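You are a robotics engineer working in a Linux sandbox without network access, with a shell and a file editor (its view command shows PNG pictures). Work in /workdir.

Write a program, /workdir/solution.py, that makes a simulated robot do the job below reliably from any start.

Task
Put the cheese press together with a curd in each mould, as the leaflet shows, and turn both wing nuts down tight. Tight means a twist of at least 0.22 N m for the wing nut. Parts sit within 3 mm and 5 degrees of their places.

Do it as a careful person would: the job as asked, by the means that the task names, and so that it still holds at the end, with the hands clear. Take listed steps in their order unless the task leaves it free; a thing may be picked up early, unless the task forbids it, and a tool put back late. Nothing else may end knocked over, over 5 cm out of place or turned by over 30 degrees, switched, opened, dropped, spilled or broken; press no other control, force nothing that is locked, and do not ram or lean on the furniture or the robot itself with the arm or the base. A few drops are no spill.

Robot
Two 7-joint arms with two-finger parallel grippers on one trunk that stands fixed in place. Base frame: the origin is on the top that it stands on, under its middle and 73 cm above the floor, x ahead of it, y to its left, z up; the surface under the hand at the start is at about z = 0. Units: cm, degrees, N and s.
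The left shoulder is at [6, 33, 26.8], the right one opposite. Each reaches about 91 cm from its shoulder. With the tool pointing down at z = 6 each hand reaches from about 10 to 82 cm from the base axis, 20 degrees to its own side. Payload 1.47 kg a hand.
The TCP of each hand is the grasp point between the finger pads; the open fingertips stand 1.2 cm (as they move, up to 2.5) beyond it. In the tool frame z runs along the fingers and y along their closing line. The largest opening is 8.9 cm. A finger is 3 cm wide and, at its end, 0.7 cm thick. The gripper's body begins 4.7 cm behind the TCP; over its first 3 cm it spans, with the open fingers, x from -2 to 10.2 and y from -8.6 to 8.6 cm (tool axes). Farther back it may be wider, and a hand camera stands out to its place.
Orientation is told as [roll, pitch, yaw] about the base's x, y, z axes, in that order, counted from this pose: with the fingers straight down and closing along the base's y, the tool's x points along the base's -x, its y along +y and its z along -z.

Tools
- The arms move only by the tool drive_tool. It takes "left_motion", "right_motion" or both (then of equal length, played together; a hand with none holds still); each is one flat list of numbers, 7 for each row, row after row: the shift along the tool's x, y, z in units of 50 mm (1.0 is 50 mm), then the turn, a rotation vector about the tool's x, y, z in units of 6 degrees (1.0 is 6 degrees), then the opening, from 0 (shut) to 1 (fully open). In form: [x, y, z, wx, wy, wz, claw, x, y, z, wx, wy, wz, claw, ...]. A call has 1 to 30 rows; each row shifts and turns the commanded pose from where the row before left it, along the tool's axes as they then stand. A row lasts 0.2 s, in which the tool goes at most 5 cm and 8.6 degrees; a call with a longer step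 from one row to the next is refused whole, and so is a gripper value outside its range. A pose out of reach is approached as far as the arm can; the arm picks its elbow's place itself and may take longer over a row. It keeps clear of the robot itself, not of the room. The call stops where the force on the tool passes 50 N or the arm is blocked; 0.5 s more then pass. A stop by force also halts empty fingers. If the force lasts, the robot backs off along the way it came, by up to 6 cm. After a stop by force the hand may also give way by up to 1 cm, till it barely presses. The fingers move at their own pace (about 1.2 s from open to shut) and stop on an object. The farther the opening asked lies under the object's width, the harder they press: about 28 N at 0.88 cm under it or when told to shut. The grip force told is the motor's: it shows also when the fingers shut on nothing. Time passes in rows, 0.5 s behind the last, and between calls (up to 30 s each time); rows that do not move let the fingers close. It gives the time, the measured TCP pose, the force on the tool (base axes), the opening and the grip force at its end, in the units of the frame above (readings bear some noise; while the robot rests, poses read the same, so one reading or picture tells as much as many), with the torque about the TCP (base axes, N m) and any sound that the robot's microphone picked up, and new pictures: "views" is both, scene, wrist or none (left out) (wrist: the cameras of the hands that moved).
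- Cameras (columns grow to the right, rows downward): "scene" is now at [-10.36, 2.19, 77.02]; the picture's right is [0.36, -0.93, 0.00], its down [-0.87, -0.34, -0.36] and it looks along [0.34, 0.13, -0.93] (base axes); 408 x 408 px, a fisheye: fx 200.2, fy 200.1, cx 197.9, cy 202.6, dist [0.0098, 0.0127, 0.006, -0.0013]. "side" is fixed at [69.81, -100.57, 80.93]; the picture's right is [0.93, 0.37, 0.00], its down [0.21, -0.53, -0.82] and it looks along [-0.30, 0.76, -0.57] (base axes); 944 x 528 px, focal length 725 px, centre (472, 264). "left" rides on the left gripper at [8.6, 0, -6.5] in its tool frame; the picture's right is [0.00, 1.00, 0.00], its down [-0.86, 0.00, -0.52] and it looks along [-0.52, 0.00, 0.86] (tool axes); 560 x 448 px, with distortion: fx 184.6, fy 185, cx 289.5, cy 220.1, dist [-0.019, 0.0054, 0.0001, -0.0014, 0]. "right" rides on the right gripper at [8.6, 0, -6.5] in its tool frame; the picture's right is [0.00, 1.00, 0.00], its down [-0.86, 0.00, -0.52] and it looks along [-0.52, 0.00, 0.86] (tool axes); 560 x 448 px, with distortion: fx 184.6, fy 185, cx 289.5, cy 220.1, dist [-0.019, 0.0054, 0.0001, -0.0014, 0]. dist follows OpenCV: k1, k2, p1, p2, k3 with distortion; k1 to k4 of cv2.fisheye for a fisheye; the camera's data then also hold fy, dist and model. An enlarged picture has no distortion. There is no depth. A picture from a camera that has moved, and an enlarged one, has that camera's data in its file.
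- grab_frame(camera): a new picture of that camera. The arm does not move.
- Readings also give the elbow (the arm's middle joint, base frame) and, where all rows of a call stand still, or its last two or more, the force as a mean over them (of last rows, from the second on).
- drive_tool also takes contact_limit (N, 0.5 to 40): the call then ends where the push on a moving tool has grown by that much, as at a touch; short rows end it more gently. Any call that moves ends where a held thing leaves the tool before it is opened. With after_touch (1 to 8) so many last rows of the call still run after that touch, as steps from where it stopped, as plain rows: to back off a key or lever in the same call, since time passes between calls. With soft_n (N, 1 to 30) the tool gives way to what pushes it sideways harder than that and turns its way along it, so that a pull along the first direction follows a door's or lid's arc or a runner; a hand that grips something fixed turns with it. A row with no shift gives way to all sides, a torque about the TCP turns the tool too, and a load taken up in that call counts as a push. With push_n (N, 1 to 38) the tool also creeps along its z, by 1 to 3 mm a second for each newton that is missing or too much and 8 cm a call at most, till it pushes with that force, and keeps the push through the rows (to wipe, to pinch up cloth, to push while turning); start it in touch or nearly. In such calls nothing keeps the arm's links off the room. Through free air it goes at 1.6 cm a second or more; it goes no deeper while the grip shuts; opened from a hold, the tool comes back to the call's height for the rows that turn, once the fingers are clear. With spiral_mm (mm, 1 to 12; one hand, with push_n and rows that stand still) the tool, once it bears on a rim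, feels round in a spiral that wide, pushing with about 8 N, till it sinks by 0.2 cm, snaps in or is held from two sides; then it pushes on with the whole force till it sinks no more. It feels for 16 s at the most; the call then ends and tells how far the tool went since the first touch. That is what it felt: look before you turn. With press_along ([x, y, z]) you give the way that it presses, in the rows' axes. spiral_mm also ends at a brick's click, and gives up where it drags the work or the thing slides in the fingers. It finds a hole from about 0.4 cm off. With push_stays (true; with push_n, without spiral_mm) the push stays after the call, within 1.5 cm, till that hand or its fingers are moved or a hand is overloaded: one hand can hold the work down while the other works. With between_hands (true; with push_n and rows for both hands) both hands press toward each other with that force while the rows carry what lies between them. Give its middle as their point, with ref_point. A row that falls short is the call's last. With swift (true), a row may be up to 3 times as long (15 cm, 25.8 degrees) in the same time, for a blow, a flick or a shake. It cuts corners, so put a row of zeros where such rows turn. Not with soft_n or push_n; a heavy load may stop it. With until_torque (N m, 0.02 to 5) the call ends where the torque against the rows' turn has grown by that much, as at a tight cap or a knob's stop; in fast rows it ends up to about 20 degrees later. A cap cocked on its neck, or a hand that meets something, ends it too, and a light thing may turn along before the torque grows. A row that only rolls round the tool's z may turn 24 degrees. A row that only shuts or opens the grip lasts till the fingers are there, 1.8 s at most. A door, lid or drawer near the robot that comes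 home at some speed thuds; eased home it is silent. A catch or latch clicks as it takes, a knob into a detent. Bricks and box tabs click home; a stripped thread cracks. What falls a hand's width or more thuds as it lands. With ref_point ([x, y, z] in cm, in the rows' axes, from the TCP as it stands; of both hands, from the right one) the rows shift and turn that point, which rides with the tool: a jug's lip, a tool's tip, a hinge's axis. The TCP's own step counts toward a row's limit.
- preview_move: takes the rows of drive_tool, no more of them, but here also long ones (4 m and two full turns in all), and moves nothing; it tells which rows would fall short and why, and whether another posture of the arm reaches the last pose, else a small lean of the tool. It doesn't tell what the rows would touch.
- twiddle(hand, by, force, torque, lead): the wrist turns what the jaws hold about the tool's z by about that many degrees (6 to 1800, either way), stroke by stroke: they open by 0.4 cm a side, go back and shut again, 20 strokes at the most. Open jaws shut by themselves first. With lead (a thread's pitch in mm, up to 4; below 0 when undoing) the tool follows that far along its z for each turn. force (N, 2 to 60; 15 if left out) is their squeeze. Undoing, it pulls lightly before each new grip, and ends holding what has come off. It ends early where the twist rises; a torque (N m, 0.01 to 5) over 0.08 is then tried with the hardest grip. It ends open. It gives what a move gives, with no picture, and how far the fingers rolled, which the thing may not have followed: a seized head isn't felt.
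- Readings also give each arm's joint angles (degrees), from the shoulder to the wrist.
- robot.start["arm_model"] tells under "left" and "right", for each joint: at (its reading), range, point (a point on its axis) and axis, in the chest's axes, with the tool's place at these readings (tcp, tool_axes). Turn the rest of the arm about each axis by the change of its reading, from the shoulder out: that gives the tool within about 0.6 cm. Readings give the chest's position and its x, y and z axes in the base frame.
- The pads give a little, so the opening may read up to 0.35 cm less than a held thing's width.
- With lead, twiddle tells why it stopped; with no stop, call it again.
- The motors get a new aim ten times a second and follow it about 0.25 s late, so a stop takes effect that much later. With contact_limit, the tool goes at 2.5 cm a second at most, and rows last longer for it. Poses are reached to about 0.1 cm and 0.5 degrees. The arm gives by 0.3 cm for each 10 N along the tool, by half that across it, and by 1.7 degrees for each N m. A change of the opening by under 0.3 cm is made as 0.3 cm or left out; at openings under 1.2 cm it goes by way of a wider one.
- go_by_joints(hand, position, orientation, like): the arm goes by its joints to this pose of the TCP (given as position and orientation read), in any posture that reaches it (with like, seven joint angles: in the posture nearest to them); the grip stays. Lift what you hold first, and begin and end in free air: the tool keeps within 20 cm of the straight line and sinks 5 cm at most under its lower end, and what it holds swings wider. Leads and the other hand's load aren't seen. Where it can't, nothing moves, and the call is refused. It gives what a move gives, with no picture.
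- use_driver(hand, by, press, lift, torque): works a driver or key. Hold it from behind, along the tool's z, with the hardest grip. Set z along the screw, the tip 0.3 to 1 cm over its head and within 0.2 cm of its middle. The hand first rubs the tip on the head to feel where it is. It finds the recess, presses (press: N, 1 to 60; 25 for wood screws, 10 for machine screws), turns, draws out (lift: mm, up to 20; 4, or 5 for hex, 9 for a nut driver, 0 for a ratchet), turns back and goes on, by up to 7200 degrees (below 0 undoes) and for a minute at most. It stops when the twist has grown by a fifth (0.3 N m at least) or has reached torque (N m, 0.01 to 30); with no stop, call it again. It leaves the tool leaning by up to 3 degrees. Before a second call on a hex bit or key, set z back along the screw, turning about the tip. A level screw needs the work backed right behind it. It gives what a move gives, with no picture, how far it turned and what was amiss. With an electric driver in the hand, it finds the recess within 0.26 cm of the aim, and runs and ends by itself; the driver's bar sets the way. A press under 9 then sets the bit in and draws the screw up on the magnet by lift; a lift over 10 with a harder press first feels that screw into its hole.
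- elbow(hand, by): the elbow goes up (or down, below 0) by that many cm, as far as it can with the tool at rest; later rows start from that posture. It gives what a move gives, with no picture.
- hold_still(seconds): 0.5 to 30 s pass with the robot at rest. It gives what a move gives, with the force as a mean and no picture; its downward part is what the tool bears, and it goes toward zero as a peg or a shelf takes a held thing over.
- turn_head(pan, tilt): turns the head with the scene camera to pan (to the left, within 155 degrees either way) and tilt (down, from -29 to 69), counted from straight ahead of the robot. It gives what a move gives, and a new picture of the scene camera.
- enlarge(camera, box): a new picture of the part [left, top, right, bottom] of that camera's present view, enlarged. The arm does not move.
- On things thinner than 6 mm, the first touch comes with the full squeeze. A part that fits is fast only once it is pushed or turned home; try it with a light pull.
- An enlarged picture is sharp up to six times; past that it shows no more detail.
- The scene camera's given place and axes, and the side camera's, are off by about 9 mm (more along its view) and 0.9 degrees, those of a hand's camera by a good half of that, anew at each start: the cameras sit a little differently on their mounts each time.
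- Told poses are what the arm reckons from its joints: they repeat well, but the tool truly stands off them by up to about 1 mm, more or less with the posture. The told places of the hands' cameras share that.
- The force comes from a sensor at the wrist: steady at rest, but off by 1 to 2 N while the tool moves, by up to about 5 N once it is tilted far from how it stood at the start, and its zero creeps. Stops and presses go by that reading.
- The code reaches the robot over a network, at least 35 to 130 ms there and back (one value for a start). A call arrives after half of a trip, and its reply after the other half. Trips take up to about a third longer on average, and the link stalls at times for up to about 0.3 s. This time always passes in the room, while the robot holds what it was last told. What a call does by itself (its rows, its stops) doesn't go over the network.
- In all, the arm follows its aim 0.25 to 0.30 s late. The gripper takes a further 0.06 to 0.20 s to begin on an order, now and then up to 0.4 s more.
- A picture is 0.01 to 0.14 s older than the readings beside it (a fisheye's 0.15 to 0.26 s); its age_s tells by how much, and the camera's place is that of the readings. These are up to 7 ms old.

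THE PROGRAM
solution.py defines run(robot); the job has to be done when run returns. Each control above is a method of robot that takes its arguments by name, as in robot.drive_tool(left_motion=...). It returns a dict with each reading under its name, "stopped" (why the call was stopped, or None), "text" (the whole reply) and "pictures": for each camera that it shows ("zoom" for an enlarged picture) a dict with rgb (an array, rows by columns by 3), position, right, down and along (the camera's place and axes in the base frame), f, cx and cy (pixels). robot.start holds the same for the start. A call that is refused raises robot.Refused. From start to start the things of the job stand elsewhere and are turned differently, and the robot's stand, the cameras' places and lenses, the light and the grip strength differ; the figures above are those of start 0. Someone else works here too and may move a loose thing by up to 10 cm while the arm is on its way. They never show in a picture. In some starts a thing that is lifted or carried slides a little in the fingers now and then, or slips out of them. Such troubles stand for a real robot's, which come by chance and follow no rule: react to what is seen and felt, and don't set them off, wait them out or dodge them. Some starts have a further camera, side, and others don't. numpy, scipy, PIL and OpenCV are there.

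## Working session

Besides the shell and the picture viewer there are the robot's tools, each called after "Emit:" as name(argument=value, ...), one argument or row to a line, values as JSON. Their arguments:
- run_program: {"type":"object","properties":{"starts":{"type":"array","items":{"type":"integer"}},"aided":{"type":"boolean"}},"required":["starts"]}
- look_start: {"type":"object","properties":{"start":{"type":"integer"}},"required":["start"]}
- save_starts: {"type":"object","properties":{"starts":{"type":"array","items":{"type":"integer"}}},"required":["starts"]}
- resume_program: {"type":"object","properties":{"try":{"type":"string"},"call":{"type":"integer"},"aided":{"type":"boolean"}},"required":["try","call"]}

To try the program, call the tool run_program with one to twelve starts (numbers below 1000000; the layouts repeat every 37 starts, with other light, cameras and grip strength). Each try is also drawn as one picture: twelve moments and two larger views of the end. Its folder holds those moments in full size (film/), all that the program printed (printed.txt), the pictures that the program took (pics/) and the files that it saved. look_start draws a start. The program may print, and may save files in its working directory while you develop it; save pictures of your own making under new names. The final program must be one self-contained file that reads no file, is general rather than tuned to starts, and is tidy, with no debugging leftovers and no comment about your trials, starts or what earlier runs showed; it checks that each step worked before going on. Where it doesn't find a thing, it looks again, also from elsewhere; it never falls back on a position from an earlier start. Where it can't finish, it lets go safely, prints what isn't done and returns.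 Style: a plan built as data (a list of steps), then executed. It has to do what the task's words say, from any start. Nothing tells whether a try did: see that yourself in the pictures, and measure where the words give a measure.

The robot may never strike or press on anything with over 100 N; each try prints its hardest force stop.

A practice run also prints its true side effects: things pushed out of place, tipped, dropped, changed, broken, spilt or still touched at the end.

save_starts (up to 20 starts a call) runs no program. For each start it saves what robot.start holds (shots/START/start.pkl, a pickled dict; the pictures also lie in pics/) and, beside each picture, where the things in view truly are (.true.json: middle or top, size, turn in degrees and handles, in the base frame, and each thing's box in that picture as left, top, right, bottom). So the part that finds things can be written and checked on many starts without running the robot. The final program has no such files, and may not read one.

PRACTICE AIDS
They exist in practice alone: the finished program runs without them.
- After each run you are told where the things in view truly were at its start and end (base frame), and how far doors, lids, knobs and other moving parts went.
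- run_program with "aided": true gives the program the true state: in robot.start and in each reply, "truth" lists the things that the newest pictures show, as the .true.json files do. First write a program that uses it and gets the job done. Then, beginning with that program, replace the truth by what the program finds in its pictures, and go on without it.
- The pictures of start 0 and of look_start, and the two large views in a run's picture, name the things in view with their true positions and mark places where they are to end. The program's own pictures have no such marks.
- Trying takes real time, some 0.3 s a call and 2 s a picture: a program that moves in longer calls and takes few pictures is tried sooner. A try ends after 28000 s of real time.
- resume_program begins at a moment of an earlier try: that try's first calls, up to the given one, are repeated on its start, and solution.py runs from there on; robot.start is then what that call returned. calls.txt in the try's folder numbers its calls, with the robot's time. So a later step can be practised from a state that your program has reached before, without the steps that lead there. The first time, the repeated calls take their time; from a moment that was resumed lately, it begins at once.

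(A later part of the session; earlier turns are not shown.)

```bash
cd /workdir; cat src/f_grasp.py
```

```text
# ---------------------------------------------------------------- choosing a grasp

STANDOFF = 9.0          # how far behind a grasp the hand stops to look
HOVER = 3.2             # how far above its place a held part is lined up
RELEASE_SLACK = 0.45    # how far each finger opens to let go


def raised(frame, height):
    return pose(Z * height) @ frame


def backed(frame, distance):
    return frame @ pose(-Z * distance)


def nearest(arms, place):
    return min(arms, key=lambda arm: np.linalg.norm(place - arm.shoulder))


class Bench:
    """What is known to be on the table."""

    def __init__(self, mat):
        self.mat = Thing(MAT, mat)
        self.fixtures = [Thing(LEAFLET, mat), Thing(MAST, pose()), *(Thing(COLUMN, pose((6, y, 0))) for y in (33, -33))]
        self.things = []

    def loose(self, kind):
        return [thing for thing in self.things if thing.kind is kind and not thing.placed]

    def missing(self, kind):
        return kind.count - sum(thing.kind is kind for thing in self.things)

    def besides(self, *left_out):
        return [thing for thing in self.things + self.fixtures if thing not in left_out]

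    def gap(self, points, room, obstacles):
        """The smallest gap, up to 2 cm, between points that need some room and the obstacles."""
        room = np.broadcast_to(room, points.shape[:-1]).ravel()
        points = points.reshape(-1, 3)
        near_low, near_high = points - room[:, None] - 2, points + room[:, None] + 2
        lowest, highest, smallest = near_low.min(0), near_high.max(0), 2.0
        for thing in obstacles:
            corners = carry(thing.pose, thing.kind.shape.corners)
            low, high = corners.min(0), corners.max(0)
            if (lowest < high).all() and (highest > low).all():
                near = ((near_low < high) & (near_high > low)).all(1)
                smallest = min(smallest, (thing.distance(points[near]) - room[near]).min(initial=2))
        return smallest

    def hand_gap(self, frames, opening, obstacles):
        """The same for the hand in some poses; below zero also if it would touch the mat or the table."""
        _, points, room = hand_model(round(opening, 1))
        points = np.array([carry(frame, points) for frame in frames])
        if (points[0, :, 2] - room - floor_under(self.mat, points[0])).min() < 0.07:
            return -1.0
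        return self.gap(points, room, obstacles)

    def arm_clears(self, arm, *frames):
        """Whether the wrist and the forearm behind a leaning hand keep clear of the press."""
        press = [thing for thing in self.things if thing.placed]
        return all(self.gap(*arm.forearm(frame), press) > 0 for frame in frames if lean(frame) < 165)

    def allows(self, arm, *frames):
        return all(map(arm.may_reach, frames)) and self.arm_clears(arm, *frames)

    def free_spots(self, thing, near):
        """Upright poses on the mat with room all round, the ones nearest a place first."""
        shape, others, spots = thing.kind.shape, self.besides(thing), []
        needed, wanted, angles = (2, 5, (0, 90)) if thing.kind.long else (5, 12, (0,))
        around = circle(needed, 0.5)
        for x, y, angle in itertools.product(np.arange(-38, 39, 2.0), np.arange(-13.5, 14, 1.5), angles):
            spot = self.mat.pose @ pose((x, y, MAT_TOP), turn(Z * angle))
            if (floor_under(self.mat, carry(spot, np.r_[0.9 * shape.corners, around])).all()
                    and self.gap(carry(spot, np.r_[shape.probes[1], around]), 0, others) > 1):
                open_air = min(other.distance(spot[None, :3, 3] + Z)[0] for other in others)
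                spots.append((np.linalg.norm(spot[:3, 3] - near) - 3 * min(open_air, wanted), spot))
        chosen = []
        for _, spot in sorted(spots, key=lambda entry: entry[0]):
            if all(np.linalg.norm(spot[:3, 3] - other[:3, 3]) > 7 for other in chosen):
                chosen.append(spot)
        return chosen[:3]


@dataclass
class Goal:
    """Where a part is to go."""
    pose: np.ndarray
    rise: float = 6.0       # it comes down from this far above
    drop: float = 0.6       # it may be let go this far above
    lean: float = 62.0      # the hand may lean this far
    turns: tuple = ()       # the ways in which it may be turned there, if not just those onto itself
    final: bool = False     # it is the part's place in the press


def standing(kind, spot):
    """The goal of standing on a spot, facing any way. A squat part may be let go tilted, as it rocks upright."""
    corners = kind.shape.corners
    foot = corners[corners[:, 2] < 0.05, 1].max()
    axis = spin(kind.pinches[0].frame)[:3, 1]
    rim = pose(np.cross(axis, Z) * foot)
    tilted = rim @ spin(axis * 30) @ inverse(rim)
    turns = [spin(Z * angle) for angle in range(0, 360, 180 if kind.long else 15)]
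    squat = foot > 0.65 * kind.shape.middle[2] and not kind.long
    return Goal(spot, turns=(*turns, *(one @ tilted for one in turns if squat)))


@dataclass
class Grasp:
    cost: float
    arm: Arm
    thing: Thing
    pinch: Pinch
    hold: np.ndarray        # the part's pose in the tool frame
    opening: float
    taken: np.ndarray       # the turn onto itself by which the part's pose is counted when it is taken...
    put: np.ndarray         # ... and the turn of the goal by which it is put down
    drop: float
    origin: np.ndarray = None   # where the tool took it

    @property
    def tool(self):
        """The tool's pose when it closes on the part."""
        return self.thing.pose @ unrolling(self.thing.pose, self.pinch.askew) @ self.taken @ inverse(self.hold)


@functools.cache
def holds(kind):
    """The ways to hold a part, cheapest first: (cost, pinch, the tool's pose in the part's frame)."""
    found = []
    for rank, pinch in enumerate(kind.pinches):
        for pitch in {sign * pitch for pitch in pinch.pitches for sign in (-1, 1)}:
            asides = (0, -pinch.aside, pinch.aside) if 30 < abs(pitch) <= 120 else (0,)
            for (order, depth), about, aside in itertools.product(enumerate(pinch.depths), (0, 180)[:2 - kind.round], asides):
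                tool = (pose(pinch.middle) @ spin(pinch.frame) @ spin(Z * about) @ spin(Y * pitch)
                        @ pose(axes=DOWN) @ pose((aside, 0, depth - fingertip(pinch.width))))
                if kind.shape.distance(carry(tool, hand_model(round(pinch.width + 0.3, 1))[1])).min() > -0.04:
                    found.append((2 * rank + 0.06 * abs(pitch) + 0.6 * order + 0.5 * abs(aside), pinch, tool))
    return sorted(found, key=lambda entry: entry[0])


def symmetries(kind, frame):
    """The turns of a part onto itself that are worth trying, if it stands so."""
    level = heading(frame[2, :2]) if kind.round and lean(frame) > 2 else 0
    any_way = kind.round and lean(frame) < 60
    turns = [spin(Z * (level + angle)) for angle in range(0, 360, 15 if any_way else 180)]
    if kind.flips and lean(frame) > 45:
        turns += [one @ turned_over(kind) for one in turns]
    return turns


def unrolling(frame, limit):
    """The turn about its z, up to a limit, that makes a lying part's x level."""
    roll = wrap(2 * heading((frame[2, 1], frame[2, 0]))) / 2 if 45 < lean(frame) < 135 else 0
    return spin(-Z * np.clip(roll, -limit, limit))


def posture_cost(arm, tool):
    distance, *_, tilt_x, tilt_y, twist = arm.coordinates(tool)
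    folded = max(0, 25 - arm.coordinates(backed(tool, 24.7))[0])
    return 0.03 * np.hypot(tilt_x, tilt_y) + 0.6 * (twist / 150) ** 4 + (max(0, distance - 40) / 16) ** 2 + (folded / 6) ** 2


def ways_to_take(bench, arms, thing, pinch, tool):
    """For each arm, the ways in which it can close on a part with this hold: (cost, symmetry, opening)."""
    ways, others = {arm: [] for arm in arms}, bench.besides(thing)
    if pinch.scoops and pinch.askew and np.ptp(floor_under(bench.mat, carry(thing.pose, thing.kind.shape.corners))):
        return ways     # over the mat's edge it would roll away from the fingers
    for symmetry in symmetries(thing.kind, thing.pose):
        at = thing.pose @ unrolling(thing.pose, pinch.askew) @ symmetry @ tool
        able = [arm for arm in arms if lean(at) > 118 and bench.allows(arm, at, backed(at, STANDOFF))]
        if not able or bench.hand_gap([at], pinch.width, others) < 0.05:
            continue
        for slack in (0.9, 0.5):
            opening = min(pinch.width + 2 * slack, FULL_OPENING)
            approach = [backed(at, distance) for distance in (0, 1.2, 3, 6, STANDOFF)]
            gap = bench.hand_gap(approach, opening, others)
            if gap > 0.15 and bench.hand_gap(approach[:2], opening, [thing]) > 0.1:
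                # Cloths and other clutter lie beside the mat, so the hand keeps to it where it can.
                off_mat = max(0, MAT.shape.distance(carry(inverse(bench.mat.pose), backed(at, 2)[:3, 3]) * [1, 1, 0]))
                cost = 2 * max(0, 1.2 - gap) + 0.9 - slack + 2 * abs(at[2, 1]) + 0.4 * off_mat
                for arm in able:
                    ways[arm].append((cost + posture_cost(arm, at), symmetry, opening))
                break
    return ways


def ways_to_put(bench, arms, thing, pinch, tool, goal):
    """For each arm, the ways in which it can leave a part at a goal: (cost, symmetry, drop)."""
    ways, others = {arm: [] for arm in arms}, bench.besides(thing)
    opening = min(pinch.width + 2 * RELEASE_SLACK, FULL_OPENING)
    for symmetry in goal.turns or symmetries(thing.kind, goal.pose):
        at = goal.pose @ symmetry @ tool
        able = [arm for arm in arms if lean(at) > 180 - goal.lean and bench.allows(arm, at, raised(at, goal.rise))]
        if not able or bench.hand_gap([raised(at, goal.drop)], opening, others) < 0.12:
            continue
        drop = next((drop for drop in np.r_[np.arange(0, goal.drop, 0.15), goal.drop]
                     if all(bench.hand_gap([raised(at, drop)], width, others) > 0.12 for width in (pinch.width, opening))), None)
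        if drop is not None:
            gap = bench.hand_gap([raised(at, drop + up) for up in (1.2, 3, 5, 7.5, 10, 13)], opening, others)
            for arm in able if gap > 0.2 else ():
                cost = posture_cost(arm, at) + 2 * max(0, 1.2 - gap) + 1.5 * drop / (goal.drop + 0.1)
                ways[arm].append((cost + 30 * (1 - abs(symmetry[2, 2])), symmetry, drop))
    return ways


def on_its_side(kind, spot, bearing, roll=0):
    """A part laid on a spot, with its top toward a bearing."""
    frame = pose(spot[:3, 3], turn(Z * (bearing + 90)) @ turn(X * 90) @ turn(Z * roll)) @ pose(-kind.shape.middle)
    return raised(frame, spot[2, 3] - carry(frame, kind.shape.corners)[:, 2].min())


def grasps(bench, arms, thing, goal):
    """Grasps that bring a thing to a goal without a collision, cheapest first."""
    found = []
    for base_cost, pinch, tool in holds(thing.kind):
        found.sort(key=lambda grasp: grasp.cost)
        while found and found[0].cost < base_cost + 2.5:
            yield found.pop(0)
        if goal.final and pinch.makeshift:
            continue
        takes = ways_to_take(bench, arms, thing, pinch, tool)
        able = [arm for arm in arms if takes[arm]]
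        puts = ways_to_put(bench, able, thing, pinch, tool, goal) if able else {}
        for arm in able:
            pairs = []
            for (take_cost, taken, opening), (put_cost, put, drop) in itertools.product(takes[arm], puts[arm]):
                twist = wrap(heading((thing.pose @ taken)[:3, 1]) - heading((goal.pose @ put)[:3, 1]))
                pairs.append(Grasp(base_cost + take_cost + put_cost + abs(twist) / 400, arm, thing, pinch,
                                   inverse(tool), opening, taken, put, drop))
            found += sorted(pairs, key=lambda grasp: grasp.cost)[:12:4]
    yield from sorted(found, key=lambda grasp: grasp.cost)


def can_move(bench, arms, thing, goal, supposed, frame):
    """Whether a hand could bring a thing to a goal, if it or another thing lay in this pose."""
    present, supposed.pose = supposed.pose, frame
    found = any(grasps(bench, arms, thing, goal))
    supposed.pose = present
    return found


def waypoints(bench, arms, spots):
    """(thing, goal) pairs that lay a thing on a free spot so that it can be stood up, or else a nut so that it rolls flat."""
    for (thing, spot), aside in itertools.product(spots, (45, -45, 0, 90, -90)):
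        arm = nearest(arms, spot[:3, 3])
        laid = on_its_side(thing.kind, spot, heading(arm.shoulder - spot[:3, 3]) + aside)
        if not thing.kind.long and can_move(bench, [arm], thing, standing(thing.kind, spot), thing, laid):
            yield thing, Goal(laid, drop=0.15 if thing.kind is NUT else 0.6)
    for roll, (thing, spot), bearing in itertools.product((35, -35, 55, -55), spots, (180, 90, -90, 0)):
        if thing.kind is NUT and abs(thing.pose[2, 0]) > 0.4:
            yield thing, Goal(on_its_side(NUT, spot, bearing, roll), drop=0.3)


def clearings(bench, arms, things, goal):
    """(neighbour, goal) pairs that set a loose neighbour a little aside, so that one of these things can be taken."""
    for distance, thing, other in itertools.product((2, 4), things, bench.things):
        body = carry(other.pose, other.kind.shape.probes[2])
        if other.placed or other is thing or lean(other.pose) > 2 or thing.distance(body).min() > 3:
            continue
        for shift in circle(distance, 0, count=12):
            frame = pose(shift) @ other.pose
            if (floor_under(bench.mat, frame[:3, 3] + circle(2.5, 0)).all() and frame[2, 3] > MAT_TOP / 2
                    and bench.gap(body + shift, 0, bench.besides(other)) > 0.8 and can_move(bench, arms, thing, goal, other, frame)):
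                yield other, Goal(frame)


def pushes(bench, arms, thing, goal):
    """Ways to push a thing into the open with the shut fingers: (cost, arm, the tool's first pose, its last)."""
    kind, others = thing.kind, bench.besides(thing)
    body = carry(thing.pose, np.r_[kind.shape.corners, kind.shape.probes[2]])
    on_mat = body[:, 2].min() > MAT_TOP / 2
    bearings = heading(thing.pose[:3, 0]) + np.array([0, 180]) if kind.long else np.arange(0, 360, 15)
    for bearing, distance in itertools.product(bearings, (4, 9, 14, 19) if kind.long else (4,)):
        along, across = (turn(Z * bearing) @ axis for axis in (X, Y))
        past_edge = (np.abs(carry(inverse(bench.mat.pose), body + distance * along))[:, :2] - MAT_HALF).max(1)
        room = -past_edge.max() if on_mat else past_edge.min()
        gap = bench.gap(body + np.outer((distance / 2, distance), along)[:, None], 0, others)
        if kind.long:
            pushed = pose(distance * along) @ thing.pose
            fit = room > -3 and gap > -0.2 and can_move(bench, arms, thing, replace(goal, final=False), thing, pushed)
        else:
            fit = room > 0 and gap > 0.2 and past_edge.mean() < 8
        if not fit:
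            continue
        behind = thing.middle + along * (((body - thing.middle) @ along).min() - 1.4)
        track = behind + np.outer(np.linspace(0, distance + 0.75, 2 + distance), along)
        swept = track + np.outer((1.6, -1.6), across)[:, None] - 0.8 * along
        track[:, 2] = max(floor_under(bench.mat, swept).max() + 0.2, body[:, 2].max() - 1.2) + fingertip(0)
        steadiness = min(np.ptp(body @ across) / np.ptp(body @ along), 3)
        for arm, side in itertools.product(arms, (-90, 90)):
            frames = [pose(place, turn(Z * (bearing + side)) @ DOWN) for place in track]
            down = [raised(frames[0], height) for height in (3, 6, STANDOFF)]
            if (arm.may_reach(frames[0]) and arm.may_reach(frames[-1]) and bench.hand_gap(frames + down, 0, others) > 0.1
                    and bench.hand_gap(frames[:1] + down, 0, [thing]) > 0.1):
                cost = posture_cost(arm, frames[0]) + distance / 4 - min(room, 3) - gap - 0.5 * steadiness
                yield cost, arm, frames[0], frames[-1]
```

```bash
cd /workdir; sed -n 1,380p src/g_work.py
```

```text
# ---------------------------------------------------------------- the work

@dataclass(frozen=True)
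class Survey:
    """Look over the table for the base and the parts."""
    name: str


@dataclass(frozen=True)
class Place:
    """Put a part on another one. x and z are its seat in that one's frame; it first meets something entry above."""
    name: str
    kind: Kind
    onto: str
    x: float
    z: float
    entry: float


@dataclass(frozen=True)
class RunDown:
    """Turn a wing nut down its rod until it is close above its washer."""
    name: str
    nut: str


@dataclass(frozen=True)
class Tighten:
    """Turn the wing nuts until each takes a twist (N m)."""
    name: str
    nuts: tuple
    twist: float


def levelled(frame, height):
    return pose((*frame[:2, 3], height), turn(Z * heading(frame[:3, 0])))


def sits(step, seat, frame):
    """Whether a part in this pose is down in its seat."""
    offset = np.abs(carry(inverse(seat), frame[:3, 3])[:2]).max()
    askew = 0 if step.kind.round or step.kind is NUT else abs(wrap(2 * heading(seat[:3, :3].T @ frame[:3, 0])) / 2)
    corners = step.kind.shape.corners
    height = (carry(frame, corners) - carry(seat, corners))[:, 2].max()
    return offset < min(0.9, 0.75 * step.entry) and height < min(0.55, 0.6 * step.entry) and max(lean(frame), askew) < 7


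class Worker:
    def __init__(self, robot, plan):
        self.link, self.plan = Link(robot), plan
        self.arms = [Arm(self.link, name) for name in ("left", "right")]
        self.bench = None
        self.built = {}         # the name of each step that is done, and its part
        self.held = None
        self.failed = []        # (arm, tool pose) of the grasps that the hand did not get to

    def undone(self):
        return [step for step in self.plan if step.name not in self.built]

    def perform(self, step):
        {Survey: self.get_bearings, Place: self.place, RunDown: self.run_down, Tighten: self.tighten}[type(step)](step)

    # ------------------------------------------------------------ getting about

    def travel(self, arm, end):
        """Goes up, across at the lowest height that clears everything, and down."""
        other = self.arms[arm is self.arms[0]]
        if end is not arm.rest:
            self.park(other)
        _, points, room = hand_model(round(arm.claw, 1))
        obstacles = [Thing(IDLE_HAND, pose(other.aim[:3, 3])), *self.bench.besides()]
        if self.held:
            shape = self.held.thing.kind.shape
            load = carry(self.held.hold, np.r_[shape.corners, shape.points])
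            points, room = np.r_[points, load], np.r_[room, np.full(len(load), 0.3)]
            obstacles.remove(self.held.thing)
        far = np.linalg.norm(end[:2, 3] - arm.aim[:2, 3]) > 12
        height = min(arm.aim[2, 3], end[2, 3])
        while height < 48:
            up, over = (raised(frame, max(0, height - frame[2, 3])) for frame in (arm.aim, end))
            across = [up, *arm.between(up, over, 3, 10)]
            swept = np.array([carry(frame, points) for frame in across])
            if ((not far or swept[..., 2].min() > 9) and self.bench.gap(swept, room, obstacles) > 1.5
                    and self.bench.arm_clears(arm, *across)):
                if arm.reaches(up, over, end):
                    arm.move(up, over, end)
                    return
                height += 6
            height += 2
        raise Trouble(f"the {arm.name} hand has no free way")

    def park(self, arm):
        if np.linalg.norm(arm.aim[:3, 3] - arm.rest[:3, 3]) > 3:
            arm.claw = FULL_OPENING
            try:
                self.travel(arm, arm.rest)
            except Trouble:
                arm.untangle()
            if abs(arm.read("joint angles")[2]) > 35:
                arm.untangle()

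    # ------------------------------------------------------------ looking

    def look_round(self, arm, target, twists, distance=42):
        """Pictures of a place from several sides."""
        views, arm.claw = [], FULL_OPENING
        for number, twist in enumerate(twists):
            bearing = heading(target - arm.shoulder) + 180 + twist * arm.side
            for down in (52, 62, 72, 85)[2 * (number % 2):]:
                station = arm.viewpoint(target, bearing, down, distance)
                try:
                    if arm.may_reach(station):
                        self.travel(arm, station)
                        views.append(arm.picture(carry(station @ CAMERA, [(-0.76, -1, 1), (0.76, 0.18, 1)])))
                        break
                except Trouble:
                    continue
        return views

    def find_the_mat(self):
        for arm in self.arms:
            arm.untangle()
        views = []
        for arm, x, y in [(arm, x, y) for x, y in ((35, 15), (25, 45), (45, 0)) for arm in self.arms]:
            station = arm.viewpoint(np.array([x, y * arm.side, 0]), 180, 85, 55, above=20)
            if arm.reaches(station):
                arm.move(station)
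                views.append(arm.picture(carry(station @ CAMERA, [(-1.5, -1.2, 1), (1.5, 0.2, 1)])))
                mat = find_mat(views)
                if mat is not None and arm is self.arms[0]:
                    return mat
                arm.move(arm.rest)
                if mat is not None:
                    return mat
        raise Trouble("the mat is not to be seen")

    def survey(self):
        """Looks over the whole table: each arm at its own end of the mat and at the middle."""
        views = []
        for arm in self.arms:
            middle = self.bench.mat.pose[:3, 3] + [-2, 0, 2]
            end = middle + self.bench.mat.pose[:3, 0] * 29 * arm.side
            views += self.look_round(arm, end, (-140, -70, 0, 70, 140)) + self.look_round(arm, middle, (140, 50, -50, -140))
        return views

    def get_bearings(self, step):
        """Finds the mat, the base and the parts, and learns how the cameras sit."""
        self.built, fingers = {}, {}
        for arm in self.arms:
            arm.move(raised(arm.aim, max(0, 34 - arm.aim[2, 3])))
            arm.grip(FULL_OPENING)
            fingers[arm] = find_fingers(self.close_look(arm, (FINGER_ENDS, arm.aim)))
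        self.bench = bench = Bench(self.find_the_mat())
        bench.things = [Thing(Kind("unknown", Shape([slab(50, 25, 20)])), bench.mat.pose)]
        views = self.survey()
        bench.things = []
        own = {arm: [view for view in views if view.side == arm.side] for arm in self.arms}
        for arm in self.arms:
            arm.correction = calibrate(own[arm], fingers[arm])
            for view in own[arm]:
                view.correct(arm.correction)
        self.update(views, bench.mat.pose[:3, 3], (22, 22), (BASE,))
        if not bench.things:
            raise Trouble("the base is not to be seen")
        base = self.built["base"] = bench.things[0]
        base.placed = True
        self.check_base(views)
        # Each arm reckons its height a little wrongly. The base, flat on the mat, shows by how much.
        for arm in self.arms:
            seen = fit_edges(BASE.shape, base.pose, own[arm], play=(1, 1, 1, 0.05, 0.05, 2)).pose
            note("level", arm.name, seen[:3, 3], arm.correction[:3, 3])  # dev
            arm.correction = inverse(CAMERA) @ pose(Z * np.clip(seen[2, 3] - MAT_TOP, -0.6, 0.6)) @ CAMERA @ arm.correction
            for view in own[arm]:
                view.correct(arm.correction)
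        base.pose = fit_edges(BASE.shape, pose((*base.pose[:2, 3], MAT_TOP), turn(Z * heading(base.pose[:3, 0]))), views,
                              play=(1, 1, 0.001, 0.001, 0.001, 2)).pose
        bench.mat.pose[:] = fit_edges(MAT.shape, bench.mat.pose, views, as_obstacles([base]),
                                      play=(2, 2, 0.001, 0.001, 0.001, 2), reach=2).pose
        self.update(views, bench.mat.pose[:3, 3] - 4 * X, (30, 57))
        self.built[step.name] = base

    def update(self, views, middle, half, kinds=PARTS, top=10):
        """Checks the things in a region against new pictures, and searches it for the missing ones."""
        bench = self.bench
        if self.built:
            self.check_base(views)
        cover = max((thing.pose[2, 3] for thing in bench.things if thing.placed and thing.kind.long), default=0)
        for thing in [thing for thing in bench.things if not thing.placed or thing.pose[2, 3] > cover - 0.2]:
            if thing.kind is not BASE and (np.abs(thing.middle - middle)[:2] < half).all() and in_sight(views, thing.middle):
                fit = examine(thing.kind, thing.pose, views, bench.besides(thing), reach=0.4)
                note("  recheck", thing.kind.name, thing.placed, fit.support, fit.colour, fit.count)  # dev
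                if fit.count > 40 and (fit.close_trust < 0.3 if thing.placed else fit.trust < 0.45):
                    self.forget(thing)
                elif fit.trust > 0.5 and not thing.placed:
                    thing.pose = tidy(thing.kind, fit.pose, bench.mat)
        for step in self.open_seats():
            if bench.missing(step.kind):
                fit = examine(step.kind, self.seat(step), views, bench.besides(), play=(0.4, 0.4, 0.1, 1, 1, 3), reach=0.8)
                note("  seat", step.name, fit.support, fit.colour, fit.count)  # dev
                if fit.count > 30 and fit.close_trust > 0.62:
                    bench.things.append(Thing(step.kind, fit.pose))
        kinds = [kind for kind in kinds if bench.missing(kind)]
        if kinds and views:
            hull = Hull(views, [*(middle[:2] - half), 0.2], [*(middle[:2] + half), top],
                        {kind.colour for kind in kinds}, bench.besides())
            for kind in kinds:
                bench.things += detect(kind, bench.missing(kind), hull, views, bench.mat, bench.besides())
        for step in self.open_seats():
            for thing in bench.loose(step.kind):
                if step.name not in self.built and sits(step, self.seat(step), thing.pose):
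                    self.count_in(step, thing)
        note("things", [(t.kind.name, t.middle.round(1).tolist(), round(lean(t.pose))) for t in bench.things if not t.placed])  # dev

    def check_base(self, views):
        """Corrects the base's pose, in case it was pushed. If it is gone while still bare, the work begins anew."""
        base = self.built["base"]
        if not in_sight(views, base.middle):
            return
        bare = sum(thing.placed for thing in self.bench.things) == 1
        guesses = [base.pose, *slid(BASE, base.pose) * bare]
        fit = best_fit(BASE, guesses, views, self.bench.besides(base), play=(1, 1, 0.05, 0.01, 0.01, 5), reach=1.2)
        note("  base", differences(np.array([base.pose, fit.pose]))[0], fit.support, fit.count)  # dev
        if fit.count > 150 and fit.support > 0.55:
            self.follow_part(base, fit.pose)
        elif fit.count > 150 and fit.support < 0.4 and bare:
            self.built = {}
            raise Trouble("the base is no longer where it was")

    def open_seats(self):
        """The steps whose places stand ready; a part that fell may have come to rest in one."""
        return [step for step in self.undone() if isinstance(step, Place) and step.onto in self.built]

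    def count_in(self, step, thing):
        height = self.seat(step)[2, 3]
        thing.pose = levelled(thing.pose, min(height, thing.pose[2, 3]) if thing.kind is NUT else height)
        thing.placed, self.built[step.name] = True, thing

    def forget(self, thing):
        self.bench.things = [other for other in self.bench.things if other is not thing]
        self.built = {name: other for name, other in self.built.items() if other is not thing}

    def search(self, place, kind):
        """Looks for a thing that is not where it was: round that place, then all over, then where it may have rolled."""
        mat = self.bench.mat.pose
        self.look_over(place)
        if self.bench.missing(kind):
            self.update(self.survey(), mat[:3, 3] - 4 * X, (38, 64), top=14)
        outskirts = [*carry(mat, [(x, y, 0) for x in (-52, 52) for y in (-14, 14)]), (8, 16, 0), (8, -16, 0)]
        for spot in sorted(outskirts, key=lambda spot: np.linalg.norm(place - spot)):
            if self.bench.missing(kind):
                self.look_over(spot)

    def look_over(self, place):
        target = np.array([*place[:2], 3])
        self.update(self.look_round(nearest(self.arms, target), target, (-130, -45, 45, 130)), target, (24, 24), top=24)

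    def close_look(self, arm, *things, margin=1.5):
        """A picture of some (shape, pose) pairs."""
        corners = np.vstack([carry(frame, shape.corners) for shape, frame in things])
        return arm.picture(np.vstack([corners + margin * axis for axis in (X, Y, -X, -Y)]))

    def refit(self, thing, view, other_guesses, **options):
        fit = best_fit(thing.kind, [thing.pose, *other_guesses], [view], self.bench.besides(thing), **options)
        note("refit", thing.kind.name, differences(np.array([thing.pose, fit.pose]))[0], fit.support, fit.colour, fit.count)  # dev
        SHOW(view, thing.kind, fit.pose, "placed" if thing.placed else "loose")  # dev
        return fit

    def inspect(self, arm, thing):
        """Measures a loose thing from close by."""
        sway = 0.01 if lean(thing.pose) < 0.01 else 9
        view = self.close_look(arm, (thing.kind.shape, thing.pose))
        fit = self.refit(thing, view, slid(thing.kind, thing.pose), play=(0.5, 0.5, 0.05, sway, sway, 5))
        if fit.close_trust < 0.5:
            self.forget(thing)
            raise Lost(f"the {thing.kind.name} is no longer where it was", thing)
        thing.pose = tidy(thing.kind, fit.pose, self.bench.mat)

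    # ------------------------------------------------------------ taking and putting

    def choose(self, things, goal):
        """The best grasp for any of these things that an arm can carry through, or None."""
        streams, refused = [grasps(self.bench, self.arms, thing, goal) for thing in things], []
        for grasp in heapq.merge(*streams, key=lambda grasp: grasp.cost):
            arm, take, put = grasp.arm, grasp.tool, goal.pose @ grasp.put @ inverse(grasp.hold)
            if (any(one is arm and alike(tool, take, 1.5, 25) for one, tool in self.failed)
                    or any(one is arm and alike(first, take, 1, 10) and alike(last, put, 1, 10) for one, first, last in refused)):
                continue
            self.park(self.arms[arm is self.arms[0]])
            if arm.reaches(backed(take, STANDOFF), take, raised(take, 12), raised(put, goal.rise), put):
                note("grasp", arm.name, grasp.thing.kind.name, grasp.cost, arm.coordinates(take), arm.coordinates(put), grasp.hold[:3, 3], grasp.opening, grasp.drop)  # dev
                return grasp
            refused.append((arm, take, put))
            if len(refused) == 14:
                break
        return None

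    def take(self, grasp):
        arm, thing, width, planned = grasp.arm, grasp.thing, grasp.pinch.width, grasp.tool
        arm.claw = FULL_OPENING
        self.failed.append((arm, planned))
        self.travel(arm, backed(planned, STANDOFF))
        self.failed.pop()
        self.inspect(arm, thing)
        tool = grasp.tool
        if not alike(tool, planned, 0.7, 30) or self.bench.hand_gap([raised(tool, 0.12)], grasp.opening, self.bench.besides(thing)) < -0.1:
            raise Trouble(f"the {thing.kind.name} has shifted")
        arm.claw = grasp.opening
        arm.move(backed(tool, STANDOFF - 2), backed(tool, 6), step=0.8)
        touched = arm.move(tool, step=0.5, contact_limit=7)
        if touched: note("met", arm.aim[:3, 3] - tool[:3, 3], arm.read("force"), arm.read("moment"), self.link.reply["stopped"])  # dev
        if touched and alike(arm.aim, tool, 1.2, 5):
            touched = arm.move(tool, step=0.1, contact_limit=4)
            note("crept", touched, arm.aim[:3, 3] - tool[:3, 3], arm.read("force"), arm.read("moment"))  # dev
        if touched and not alike(arm.aim, tool, 0.35, 5):
            self.failed.append((arm, tool))
            arm.move(backed(arm.aim, STANDOFF), step=2)
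            raise Lost(f"the fingers met something beside the {thing.kind.name}", thing)
        if grasp.pinch.scoops:
            self.feel_for_surface(grasp)
        arm.grip(width - grasp.pinch.squeeze)
        if thing.kind.squeezed:
            arm.settle()
        note("gripped", touched, arm.read("opening"), arm.read("finger_force"), arm.read("force"), arm.read("moment"))  # dev
        if not self.holding(grasp):
            self.failed.append((arm, tool))
            arm.grip(grasp.opening)
            arm.move(backed(arm.aim, STANDOFF), step=2)
            raise Lost(f"the fingers missed the {thing.kind.name}", thing)
        rolled = inverse(unrolling(thing.pose, grasp.pinch.askew))
        self.held, grasp.hold, grasp.put, grasp.origin = grasp, grasp.hold @ rolled, grasp.put @ rolled, arm.aim
        arm.move(raised(arm.aim, 1.5), step=0.6)
        if MAST.shape.distance(carry(raised(thing.pose, 8), thing.kind.shape.points)).min() < 1.5:
            arm.move(pose(3 * X) @ arm.aim, step=1)     # out from under the mast's head
        arm.move(raised(arm.aim, 4), step=2)
        self.check_hold(self.close_look(arm, (thing.kind.shape, arm.pose @ grasp.hold)))

    def feel_for_surface(self, grasp):
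        """Sets the open hand so that its fingertips, which reach out as they close, will end on the surface."""
        arm, tool = grasp.arm, grasp.tool
        reach = fingertip(grasp.pinch.width) - fingertip(grasp.opening)
        touched = arm.move(raised(tool, -reach - 0.5), step=0.1, contact_limit=2.5)
        note("surface", touched, (arm.pose - tool)[2, 3] + reach, arm.read("force"))  # dev
        arm.move(raised(arm.aim, reach) if touched else tool)
        grasp.hold = inverse(arm.aim) @ tool @ grasp.hold

    def holding(self, grasp):
        """Whether the fingers press on something of the right width."""
        opening, pinch = grasp.arm.read("opening"), grasp.pinch
        return max(0.12, pinch.width - 0.95) < opening < pinch.width + 0.5 and grasp.arm.read("finger_force") > 1

    def check_hold(self, view):
        """Measures how the part sits between the fingers now.

        A part that is held off its middle sags, but levels again as it lands: so its sag is not counted.
        """
        grasp = self.held
        kind, tool = grasp.thing.kind, view.tool
        kind = replace(kind, shape=kind.squeezed or kind.shape)
        pinch = pose(carry(grasp.hold, grasp.pinch.middle))
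        sag = 5 * np.sign(carry(grasp.hold, kind.shape.middle)[1] - pinch[1, 3]) * (abs(grasp.pinch.middle[1]) > 1)
        slips = [(0, 0), (0.4, 0), (0, 10), (0, -10), (0.9, 0), (0.4, 22), (0.4, -22), (0, 40), (0, -40)]
        guesses = [tool @ pose(Z * slide) @ pinch @ spin((droop, angle, 0)) @ inverse(pinch) @ grasp.hold
                   for slide, angle in slips for droop in sorted({0.6 * sag, 1.4 * sag})]
        fit = best_fit(kind, guesses + slid(kind, guesses[0]), [view], self.bench.besides(grasp.thing), axes=tool[:3, :3],
                       pivot=grasp.pinch.middle, play=(0.2, 0.1, 0.08, 0.7 + abs(sag), 3, 1), reach=0.4)
        slip = inverse(tool @ pinch) @ fit.pose @ inverse(grasp.hold) @ pinch
        note("hold", differences(np.array([np.eye(4), slip]))[0], fit.support, fit.colour, fit.count, grasp.arm.read("opening"), grasp.arm.read("finger_force"))  # dev
        SHOW(view, kind, fit.pose, "held")  # dev
        if fit.close_trust < 0.45 or not self.holding(grasp):
            raise Trouble(f"the {kind.name} is not as it should be between the fingers")
        grasp.thing.pose = fit.pose
        grasp.hold = pinch @ pose(slip[:3, 3], turn(turn_vector(slip[:3, :3]) * [not sag, 1, 1])) @ inverse(pinch) @ grasp.hold
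        if np.linalg.norm(slip[:3, 3]) > 2:
            raise Trouble(f"the {kind.name} is held in the wrong place")

    def let_go(self, arm):
        """Opens the fingers and rises clear of the part."""
        grasp, self.held = self.held, None
```

```bash
cd /workdir; sed -n 381,760p src/g_work.py; cat src/h_plan.py src/i_run.py
```

```text
        arm.grip(grasp.pinch.width + 2 * RELEASE_SLACK)
        finger_under_it = abs(arm.aim[2, 1]) > 0.15
        arm.move(backed(arm.aim, 3) if finger_under_it else raised(arm.aim, 3), step=1)
        arm.move(raised(arm.aim, 6), step=3)

    def lower(self, arm, end, entry, firm):
        """Goes straight down to a pose, slowly where the part enters and where it lands. Returns what is left."""
        height = arm.aim[2, 3] - end[2, 3]
        frames = [arm.aim]
        while height > -0.3 * firm + 1e-6:
            gentle = -0.5 < height - entry < 0.8 or height < 0.8
            height = max(height - (0.18 if gentle else 0.5), -0.3 * firm)
            frames.append(raised(end, height))
        touched = arm.follow(frames, contact_limit=3 if self.held.thing.kind.squeezed else 6)
        left = arm.pose[2, 3] - end[2, 3]
        note("lower", touched, left, arm.read("force"), arm.read("moment"))  # dev
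        return left

    def feel_in(self, arm):
        """Feels round in a spiral until the part sinks into its place."""
        self.link.call("drive_tool", **arm.rows([arm.aim] * 3, arm.claw), push_n=3, spiral_mm=4,
                       press_along=(-arm.aim[2, :3]).tolist())
        note("spiral", arm.pose[:3, 3] - arm.aim[:3, 3], self.link.reply["stopped"])  # dev
        arm.aim = arm.pose
        if not self.holding(self.held):
            raise Trouble(f"the {self.held.thing.kind.name} has slid out of the fingers")

    def seat(self, step):
        return self.built[step.onto].pose @ pose((step.x, 0, step.z))

    def measure_place(self, step, view, play):
        """Corrects the pose of what a part is to go onto, as this arm sees it from here. Returns how well it fits."""
        parent = self.built[step.onto]
        nearby = [pose(shift) @ parent.pose for shift in circle(0.5, 0, count=6)[1:]]
        fit = self.refit(parent, view, nearby, play=(play, play, 0.04, 0.01, 0.01, 0.3), reach=0.4)
        if fit.count > 40 and fit.support < 0.35:
            raise Lost(f"the place for {step.name} is not as it should be", parent)
        if fit.support > 0.55:
            self.follow_part(parent, fit.pose)
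        return fit.support

    def follow_part(self, part, seen):
        """Takes note that a part of the press is seen in a new pose; what stands on it has moved with it."""
        change, moved = levelled(seen, part.pose[2, 3]) @ inverse(part.pose), [part]
        for step in self.plan:
            if isinstance(step, Place) and step.name in self.built and self.built.get(step.onto) in moved:
                moved.append(self.built[step.name])
        for thing in moved:
            thing.pose = change @ thing.pose

    def sight(self, step, grasp):
        """Measures a part's place with the hand still empty, for the part will hide it; in doubt, the whole base too."""
        arm = grasp.arm
        arm.claw = FULL_OPENING
        for in_doubt in (False, True):
            if in_doubt:
                self.check_base(self.look_round(arm, self.built["base"].middle, (-130, -45, 45, 130)))
            mouth = raised(self.seat(step), step.entry)
            try:
                self.travel(arm, raised(mouth @ grasp.put @ inverse(grasp.hold), 12 if step.x == 0 else 4))
            except Trouble:
                return
            if self.measure_place(step, self.close_look(arm, (step.kind.shape, raised(mouth, -2)), margin=3), 0.3) > 0.75:
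                return

    def line_up(self, step):
        """Brings the held part over its place, measuring both in one picture. Returns the tool's pose there."""
        grasp = self.held
        arm, shape = grasp.arm, step.kind.shape

        def tool():
            return self.seat(step) @ grasp.put @ inverse(grasp.hold)

        self.travel(arm, raised(tool(), step.entry + HOVER))
        for _ in range(3):
            mouth = raised(self.seat(step), step.entry - 2)
            view = self.close_look(arm, (shape, arm.pose @ grasp.hold), (shape, mouth), margin=2.5)
            self.check_hold(view)
            self.measure_place(step, view, 0.15)
            hover = raised(tool(), step.entry + HOVER)
            if alike(hover, view.tool, 0.3, 2):
                break
            arm.move(hover, step=0.5)
        arm.move(raised(tool(), step.entry + 1.2), step=0.8)
        return tool()

    def insert(self, step):
        """Lowers the held part into its place, and feels for the way in where it catches on the rim."""
        grasp = self.held
        arm, entry, firm = grasp.arm, step.entry - grasp.drop, grasp.drop == 0
        enough = 0.9 if entry < 0.8 else 0.5 if firm else 1.0
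        for _ in range(3):
            end = raised(self.line_up(step), grasp.drop)
            for attempt in range(4):
                left = self.lower(arm, raised(arm.aim, (end - arm.aim)[2, 3]) if attempt else end, entry, firm)
                if left < enough:
                    return
                if left > entry - 0.6 or attempt == 2:
                    if step.kind.squeezed or attempt == 3:
                        break
                    self.feel_in(arm)
            arm.move(raised(arm.aim, max(0, entry + 2 - left)), step=1.5)
            if left < entry - 2:
                raise Lost(f"{step.name} has caught on something on its way down", self.built[step.onto])
        raise Trouble(f"{step.name} does not go into its place")

    def centre(self):
        """Slides a part that has play in its seat into line with the rods, for the stems have to meet the guide bar's holes."""
        arm, thing, base = self.held.arm, self.held.thing, self.built["base"]
        thing.pose = arm.pose @ self.held.hold
        view = self.close_look(arm, (BASE.shape, base.pose))
        fits = [self.refit(one, view, [], play=(0.3, 0.3, 0.1, 0.01, 0.01, 0.3), reach=0.4) for one in (base, thing)]
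        miss = min((carry(fits[0].pose, np.outer(MOULDS, X)) - fits[1].pose[:3, 3]) * [1, 1, 0], key=np.linalg.norm)
        note("centre", miss)  # dev
        if min(fit.support for fit in fits) > 0.55 and 0.08 < np.linalg.norm(miss) < 0.7:
            arm.move(raised(arm.aim, 0.15), pose(miss + 0.15 * Z) @ arm.aim, step=0.1, contact_limit=4)

    def shift(self, thing, goal):
        """Moves a thing to a goal on the mat, if a hand can."""
        grasp = self.choose([thing], goal)
        if grasp:
            self.take(grasp)
            self.put_down(goal.pose @ grasp.put)
            if lean(goal.pose @ grasp.put) > 10 and thing.kind is NUT:
                self.look_afresh(thing)
        return grasp is not None

    def nudge(self, thing, goal):
        """Pushes a thing a little way, if a hand can, and looks how it then lies."""
        ways = sorted(pushes(self.bench, self.arms, thing, goal), key=lambda way: way[0])
        for _, arm, start, end in ways[:8]:
            arm.claw = 0
            if arm.reaches(raised(start, STANDOFF), start, end):
                note("nudge", arm.name, thing.middle, start[:3, 3], end[:3, 3])  # dev
                self.travel(arm, raised(start, STANDOFF))
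                arm.move(raised(start, 4), step=2)
                if not arm.move(start, step=0.5, contact_limit=5):
                    arm.move(end, step=0.3, contact_limit=6)
                    arm.move(pose(0.6 * unit((start - end)[:3, 3])) @ arm.aim, step=0.5)
                arm.move(raised(arm.aim, STANDOFF), step=2)
                self.look_afresh(thing)
                return True
        return False

    def look_afresh(self, thing):
        self.forget(thing)
        self.search(thing.middle, thing.kind)

    def rearrange(self, things, goal):
        """Makes one of these things easier to take, for no hand can bring any to a goal as it is."""
        spots = [(thing, spot) for thing in things
                 for spot in self.bench.free_spots(thing, (goal.pose[:3, 3] + 3 * thing.middle) / 4)]
        stands = ((thing, standing(thing.kind, spot)) for thing, spot in spots
                  if not thing.kind.long or can_move(self.bench, self.arms, thing, goal, thing, spot))
        moves = itertools.chain(stands, waypoints(self.bench, self.arms, spots), clearings(self.bench, self.arms, things, goal))
        if any(self.shift(*move) for move in moves):
            return
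        self.failed.clear()
        before = things[0]
        self.look_afresh(before)
        for thing in self.bench.loose(before.kind):
            unchanged = np.linalg.norm(thing.middle - before.middle) < 0.6 and abs(lean(thing.pose) - lean(before.pose)) < 15
            if unchanged and not self.nudge(thing, goal):
                raise Trouble(f"no hand can take the {thing.kind.name}")

    def put_down(self, spot):
        """Lowers what is in the hand onto the mat, until it or a finger touches."""
        grasp = self.held
        arm, thing = grasp.arm, grasp.thing
        self.travel(arm, raised(spot @ inverse(grasp.hold), 4))
        with contextlib.suppress(Trouble):
            self.check_hold(self.close_look(arm, (thing.kind.shape, arm.pose @ grasp.hold)))
        end = spot @ inverse(grasp.hold)
        arm.move(raised(end, 3), step=1)
        with contextlib.suppress(Trouble):      # a small part may slide out of the fingers as it lands
            self.lower(arm, end, 0.6, True)
        thing.pose = spot if lean(spot) > 45 else levelled(spot, MAT_TOP)
        self.let_go(arm)

    def judge(self, thing, views):
        """The fit of a part in its seat, unless the pictures show it clearly better elsewhere."""
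        others = self.bench.besides(thing)
        seated = examine(thing.kind, thing.pose, views, others, play=(0.25, 0.25, 0.03, 0.1, 0.1, 2), reach=0.4)
        free = max((examine(thing.kind, raised(thing.pose, height), views, others, play=(0.4, 0.4, 0.4, 4, 4, 3))
                    for height in (0, 0.3)), key=lambda fit: fit.support)
        for fit in seated, free: note("judge", thing.kind.name, differences(np.array([thing.pose, fit.pose]))[0], fit.support, fit.colour, fit.count)  # dev
        SHOW(views[-1], thing.kind, seated.pose, "judged")  # dev
        return free if free.support > seated.support + 0.06 else seated

    def confirm(self, step, grasp):
        """Looks whether a part sits in its place, in doubt from two more sides, and if so counts the step as done."""
        arm, thing = grasp.arm, grasp.thing
        views = [self.close_look(arm, (step.kind.shape, thing.pose))]
        if self.built[step.onto].kind is MOULD:
            self.measure_place(step, views[0], 0.25)
        thing.pose = seat = self.seat(step) @ grasp.put
        fit = self.judge(thing, views)
        if fit.close_trust < 0.6 or not sits(step, seat, fit.pose):
            fit = self.judge(thing, views + self.look_round(arm, thing.middle, (-110, 110), 28))
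        if fit.close_trust < 0.45:
            self.forget(thing)
            raise Lost(f"{step.name} is not to be seen in its place", thing)
        thing.pose = fit.pose
        if not sits(step, seat, thing.pose):
            raise Trouble(f"{step.name} does not sit in its place")
        self.count_in(step, thing)

    def place(self, step):
        """Puts a part in its place, or, if no hand can as yet, prepares for that."""
        seat, things = self.seat(step), self.bench.loose(step.kind)
        if not things:
            raise Lost(f"no {step.kind.name} is to be seen", Thing(step.kind, seat))
        to_base = inverse(self.built["base"].pose)
        on_the_press = [thing for thing in things if (np.abs(carry(to_base, thing.middle)[:2]) < (16.5, 6.5)).all()]
        things = on_the_press or things
        goal = Goal(seat, step.entry + HOVER, step.kind.drop, 3 if step.kind is NUT else 62, final=True)
        grasp = self.choose(things, goal)
        if not grasp:
            self.rearrange(things, goal)
            return
        if step.onto == "base":
            self.sight(step, grasp)
        self.take(grasp)
        self.insert(step)
        if step.kind in (HOLDER, MOULD, PLUNGER):
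            self.centre()
        grasp.thing.pose = self.seat(step) @ grasp.put
        self.let_go(grasp.arm)
        self.confirm(step, grasp)

    # ------------------------------------------------------------ turning the nuts

    def at_hub(self, arm, nut, twist=None):
        """The tool pose at a nut's hub: with the wrist at some twist, or else so that the wings bear on the pads' edges."""
        height = MAT_TOP + NUT_SEAT + 0.55 + fingertip(HUB)
        place = arm.coordinates(pose((*nut.pose[:2, 3], height), DOWN))
        place[5] = (heading(nut.pose[:3, 0]) - WING_LAG - place[1] + 60) % 180 - 60 if twist is None else twist
        return arm.frame(place)

    def watch(self, arm, nut):
        """Measures how a nut stands on its rod, from two opposite sides so that the camera's errors cancel."""
        places = []
        for twist in (-90, 90):
            arm.roll(arm.twist - twist)
            view = self.close_look(arm, (NUT.shape, nut.pose))
            guesses = [pose(place, nut.pose[:3, :3]) for place in places]
            guesses += [nut.pose @ spin(Z * angle) for angle in (15, -15, 30, -30, 45, -45, 60, -60, 75, -75, 90)]
            best = self.refit(nut, view, guesses, play=(0.3, 0.3, 0.15, 0.01, 0.01, 15))
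            if best.close_trust < 0.45:
                arm.move(raised(arm.aim, 6), step=2)
                raise Lost("a wing nut is not to be seen on its rod", nut)
            places.append(best.pose[:3, 3])
            nut.pose = pose(nut.pose[:3, 3], turn(Z * heading(best.pose[:3, 0])))
        nut.pose[:3, 3] = np.mean(places, axis=0)

    def stroke(self, arm, nut, wanted):
        """Turns a nut by up to half a turn, or until it takes the wanted twist. Returns the angle and that twist."""
        arm.move(self.at_hub(arm, nut), step=1)
        unloaded, start, felt = arm.read("moment")[2], arm.twist, 0.0
        arm.grip(0)
        log = [arm.twist, arm.read("opening"), arm.read("force")]  # dev
        try:
            if abs(arm.read("opening") - HUB) < 0.5:
                arm.move(raised(arm.aim, -0.1))
                resists = arm.roll(arm.twist + 90, 20, until_torque=0.12)
                while resists and felt < wanted and arm.twist > -90:
                    arm.roll(6)
                    felt = arm.read("moment")[2] - unloaded
                    log.append(f"{arm.twist:.0f}:{felt:.2f}")  # dev
                nut.pose = nut.pose @ spin(Z * (arm.twist - start))
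            note("stroke", self.built["wing nut 2"] is nut, *log, arm.read("moment")[2])  # dev
        finally:
            arm.grip(ROUND_THE_WINGS)
        return start - arm.twist, felt

    def screw(self, nut, angle, wanted):
        """Turns a nut down by about an angle, or until it takes the wanted twist. Returns the twist that it took."""
        arm = nearest(self.arms, nut.middle)
        arm.claw = ROUND_THE_WINGS
        self.travel(arm, raised(self.at_hub(arm, nut, -90), 3))
        self.watch(arm, nut)
        for _ in range(3 + angle // 150):
            turned, felt = self.stroke(arm, nut, wanted)
            self.watch(arm, nut)
            angle -= turned
            if angle < 90 or felt >= wanted:
                break
        arm.move(raised(arm.aim, 6), step=2)
        return felt

    def run_down(self, step):
        """Brings a nut close above its washer."""
        nut = self.built[step.nut]
        self.screw(nut, round((nut.pose[2, 3] - MAT_TOP - NUT_SEAT - 0.2) / LEAD * 360), 0.15)
        if nut.pose[2, 3] > MAT_TOP + NUT_SEAT + 0.55:
            raise Trouble(f"{step.nut} does not run down its rod")
        self.built[step.name] = nut

    def tighten(self, step):
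        """Gives the nuts half a turn each in turn, so that the bar stays level, until both take the twist."""
        nuts = [self.built[name] for name in step.nuts]
        for _ in range(8):
            felt = [self.screw(nut, 180, step.twist) for nut in nuts]
            if min(felt) >= step.twist:
                break
        else:
            raise Trouble("the wing nuts do not get tight")
        if max(nut.pose[2, 3] for nut in nuts) > MAT_TOP + NUT_SEAT + 0.5:
            raise Trouble("a wing nut binds before it is down on its washer")
        print("The wing nuts took {:.2f} and {:.2f} N m.".format(*felt))
        self.built[step.name] = nuts[0]

    # ------------------------------------------------------------ recovering

    def unload(self):
        """Sets what is in the hand down on a free spot."""
        grasp = self.held
        arm, thing = grasp.arm, grasp.thing
        for spot in self.bench.free_spots(thing, arm.aim[:3, 3]):
            ways = ways_to_put(self.bench, [arm], thing, grasp.pinch, inverse(grasp.hold), Goal(spot, drop=0.9))[arm]
            for _, put, _ in sorted(ways, key=lambda way: way[0])[:2]:
                with contextlib.suppress(Trouble):
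                    return self.put_down(spot @ put)
                if not (self.held and self.holding(grasp)):
                    return
        self.travel(arm, raised(grasp.origin, 5))
        self.set_down()

    def set_down(self):
        """Lowers what is in the hand until it meets something, and lets it go there."""
        arm, thing = self.held.arm, self.held.thing
        arm.move(raised(arm.aim, -arm.aim[2, 3]), step=0.5, contact_limit=5)
        thing.pose = arm.pose @ self.held.hold
        self.let_go(arm)

    def recover(self, trouble):
        """Empties the hand, and looks again where things may have changed."""
        self.link.call("hold_still", seconds=1.0)
        grasp = self.held
        if grasp and self.holding(grasp):
            self.unload()
        if self.held:
            grasp.thing.pose, self.held = grasp.arm.pose @ grasp.hold, None
            self.forget(grasp.thing)
            trouble = Lost(f"the {grasp.thing.kind.name} has fallen", grasp.thing)
            with contextlib.suppress(Trouble):
                grasp.arm.move(raised(grasp.arm.aim, 6), step=2)
        if isinstance(trouble, Lost):
            self.search(trouble.place, trouble.kind)

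    def stand_down(self):
        """Lets go of anything that is still held, and takes both hands away."""
        for release in (self.unload, self.set_down):
            with contextlib.suppress(Trouble):
                if self.held and self.holding(self.held):
                    release()
        self.held = None
        for arm in self.arms if self.bench else ():
            with contextlib.suppress(Trouble):
                self.park(arm)


# ---------------------------------------------------------------- the plan

TIGHT = 0.75    # N m: well over the 0.22 asked for, as a nut loses some twist while the other is turned
ATTEMPTS = 15   # at each step
SETBACKS = 20   # in all


def on_rods(name, kind, x, z):
    return Place(name, kind, "base", x, z, ROD_TOP - z)


PLAN = [Survey("finding the parts"),
        Place("the pan", PAN, "base", 0, RECESS_FLOOR, BASE_TOP - RECESS_FLOOR),
        Place("the mould holder", HOLDER, "the pan", 0, FLOOR, 2 - FLOOR),
        *(Place(f"mould {n}", MOULD, "the mould holder", x, 0, 1.0) for n, x in enumerate(MOULDS, 1)),
        *(Place(f"curd {n}", CURD, f"mould {n}", 0, FLOOR, 6.5 - FLOOR) for n in (1, 2, 3)),
        *(Place(f"plunger {n}", PLUNGER, f"mould {n}", 0, FLOOR + 4.2, 2.3 - FLOOR) for n in (1, 2, 3)),
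        *(on_rods(f"spacer {n}", SPACER, x, BASE_TOP) for n, x in enumerate(RODS, 1)),
        on_rods("the guide bar", GUIDE_BAR, 0, BASE_TOP + 8),
        on_rods("the press bar", PRESS_BAR, 0, STEMS_TOP),
        *(on_rods(f"washer {n}", WASHER, x, STEMS_TOP + 1.8) for n, x in enumerate(RODS, 1)),
        *(on_rods(f"wing nut {n}", NUT, x, ROD_TOP - PLAIN_TIP) for n, x in enumerate(RODS, 1)),
        *(RunDown(f"running down wing nut {n}", f"wing nut {n}") for n in (2, 1)),
        Tighten("tightening the wing nuts", ("wing nut 1", "wing nut 2"), TIGHT)]


def run(robot):
    worker, attempts, setbacks, trouble = Worker(robot, PLAN), collections.Counter(), 0, None
    while worker.undone() and attempts[worker.undone()[0]] < ATTEMPTS and setbacks < SETBACKS:
        step = worker.undone()[0]
        attempts[step] += 1
        try:
            if trouble:
                worker.recover(trouble)
                trouble = None
            if worker.undone()[:1] == [step]:
                worker.perform(step)
                dump(worker, f"{PLAN.index(step):02d}" if step.name in worker.built else f"r{_N[0]}")  # dev
        except Exception as error:
            print(f"At {step.name}: {error}")
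            note("TROUBLE", error, "" if isinstance(error, Trouble) else traceback.format_exc()[-600:]); dump(worker, f"t{_N[0]}")  # dev
            setbacks, trouble = setbacks + 1, error
    worker.stand_down()
    left = ", ".join(step.name for step in worker.undone())
    print(f"Not done: {left}." if left else "The press is put together and both wing nuts are tight.")
```

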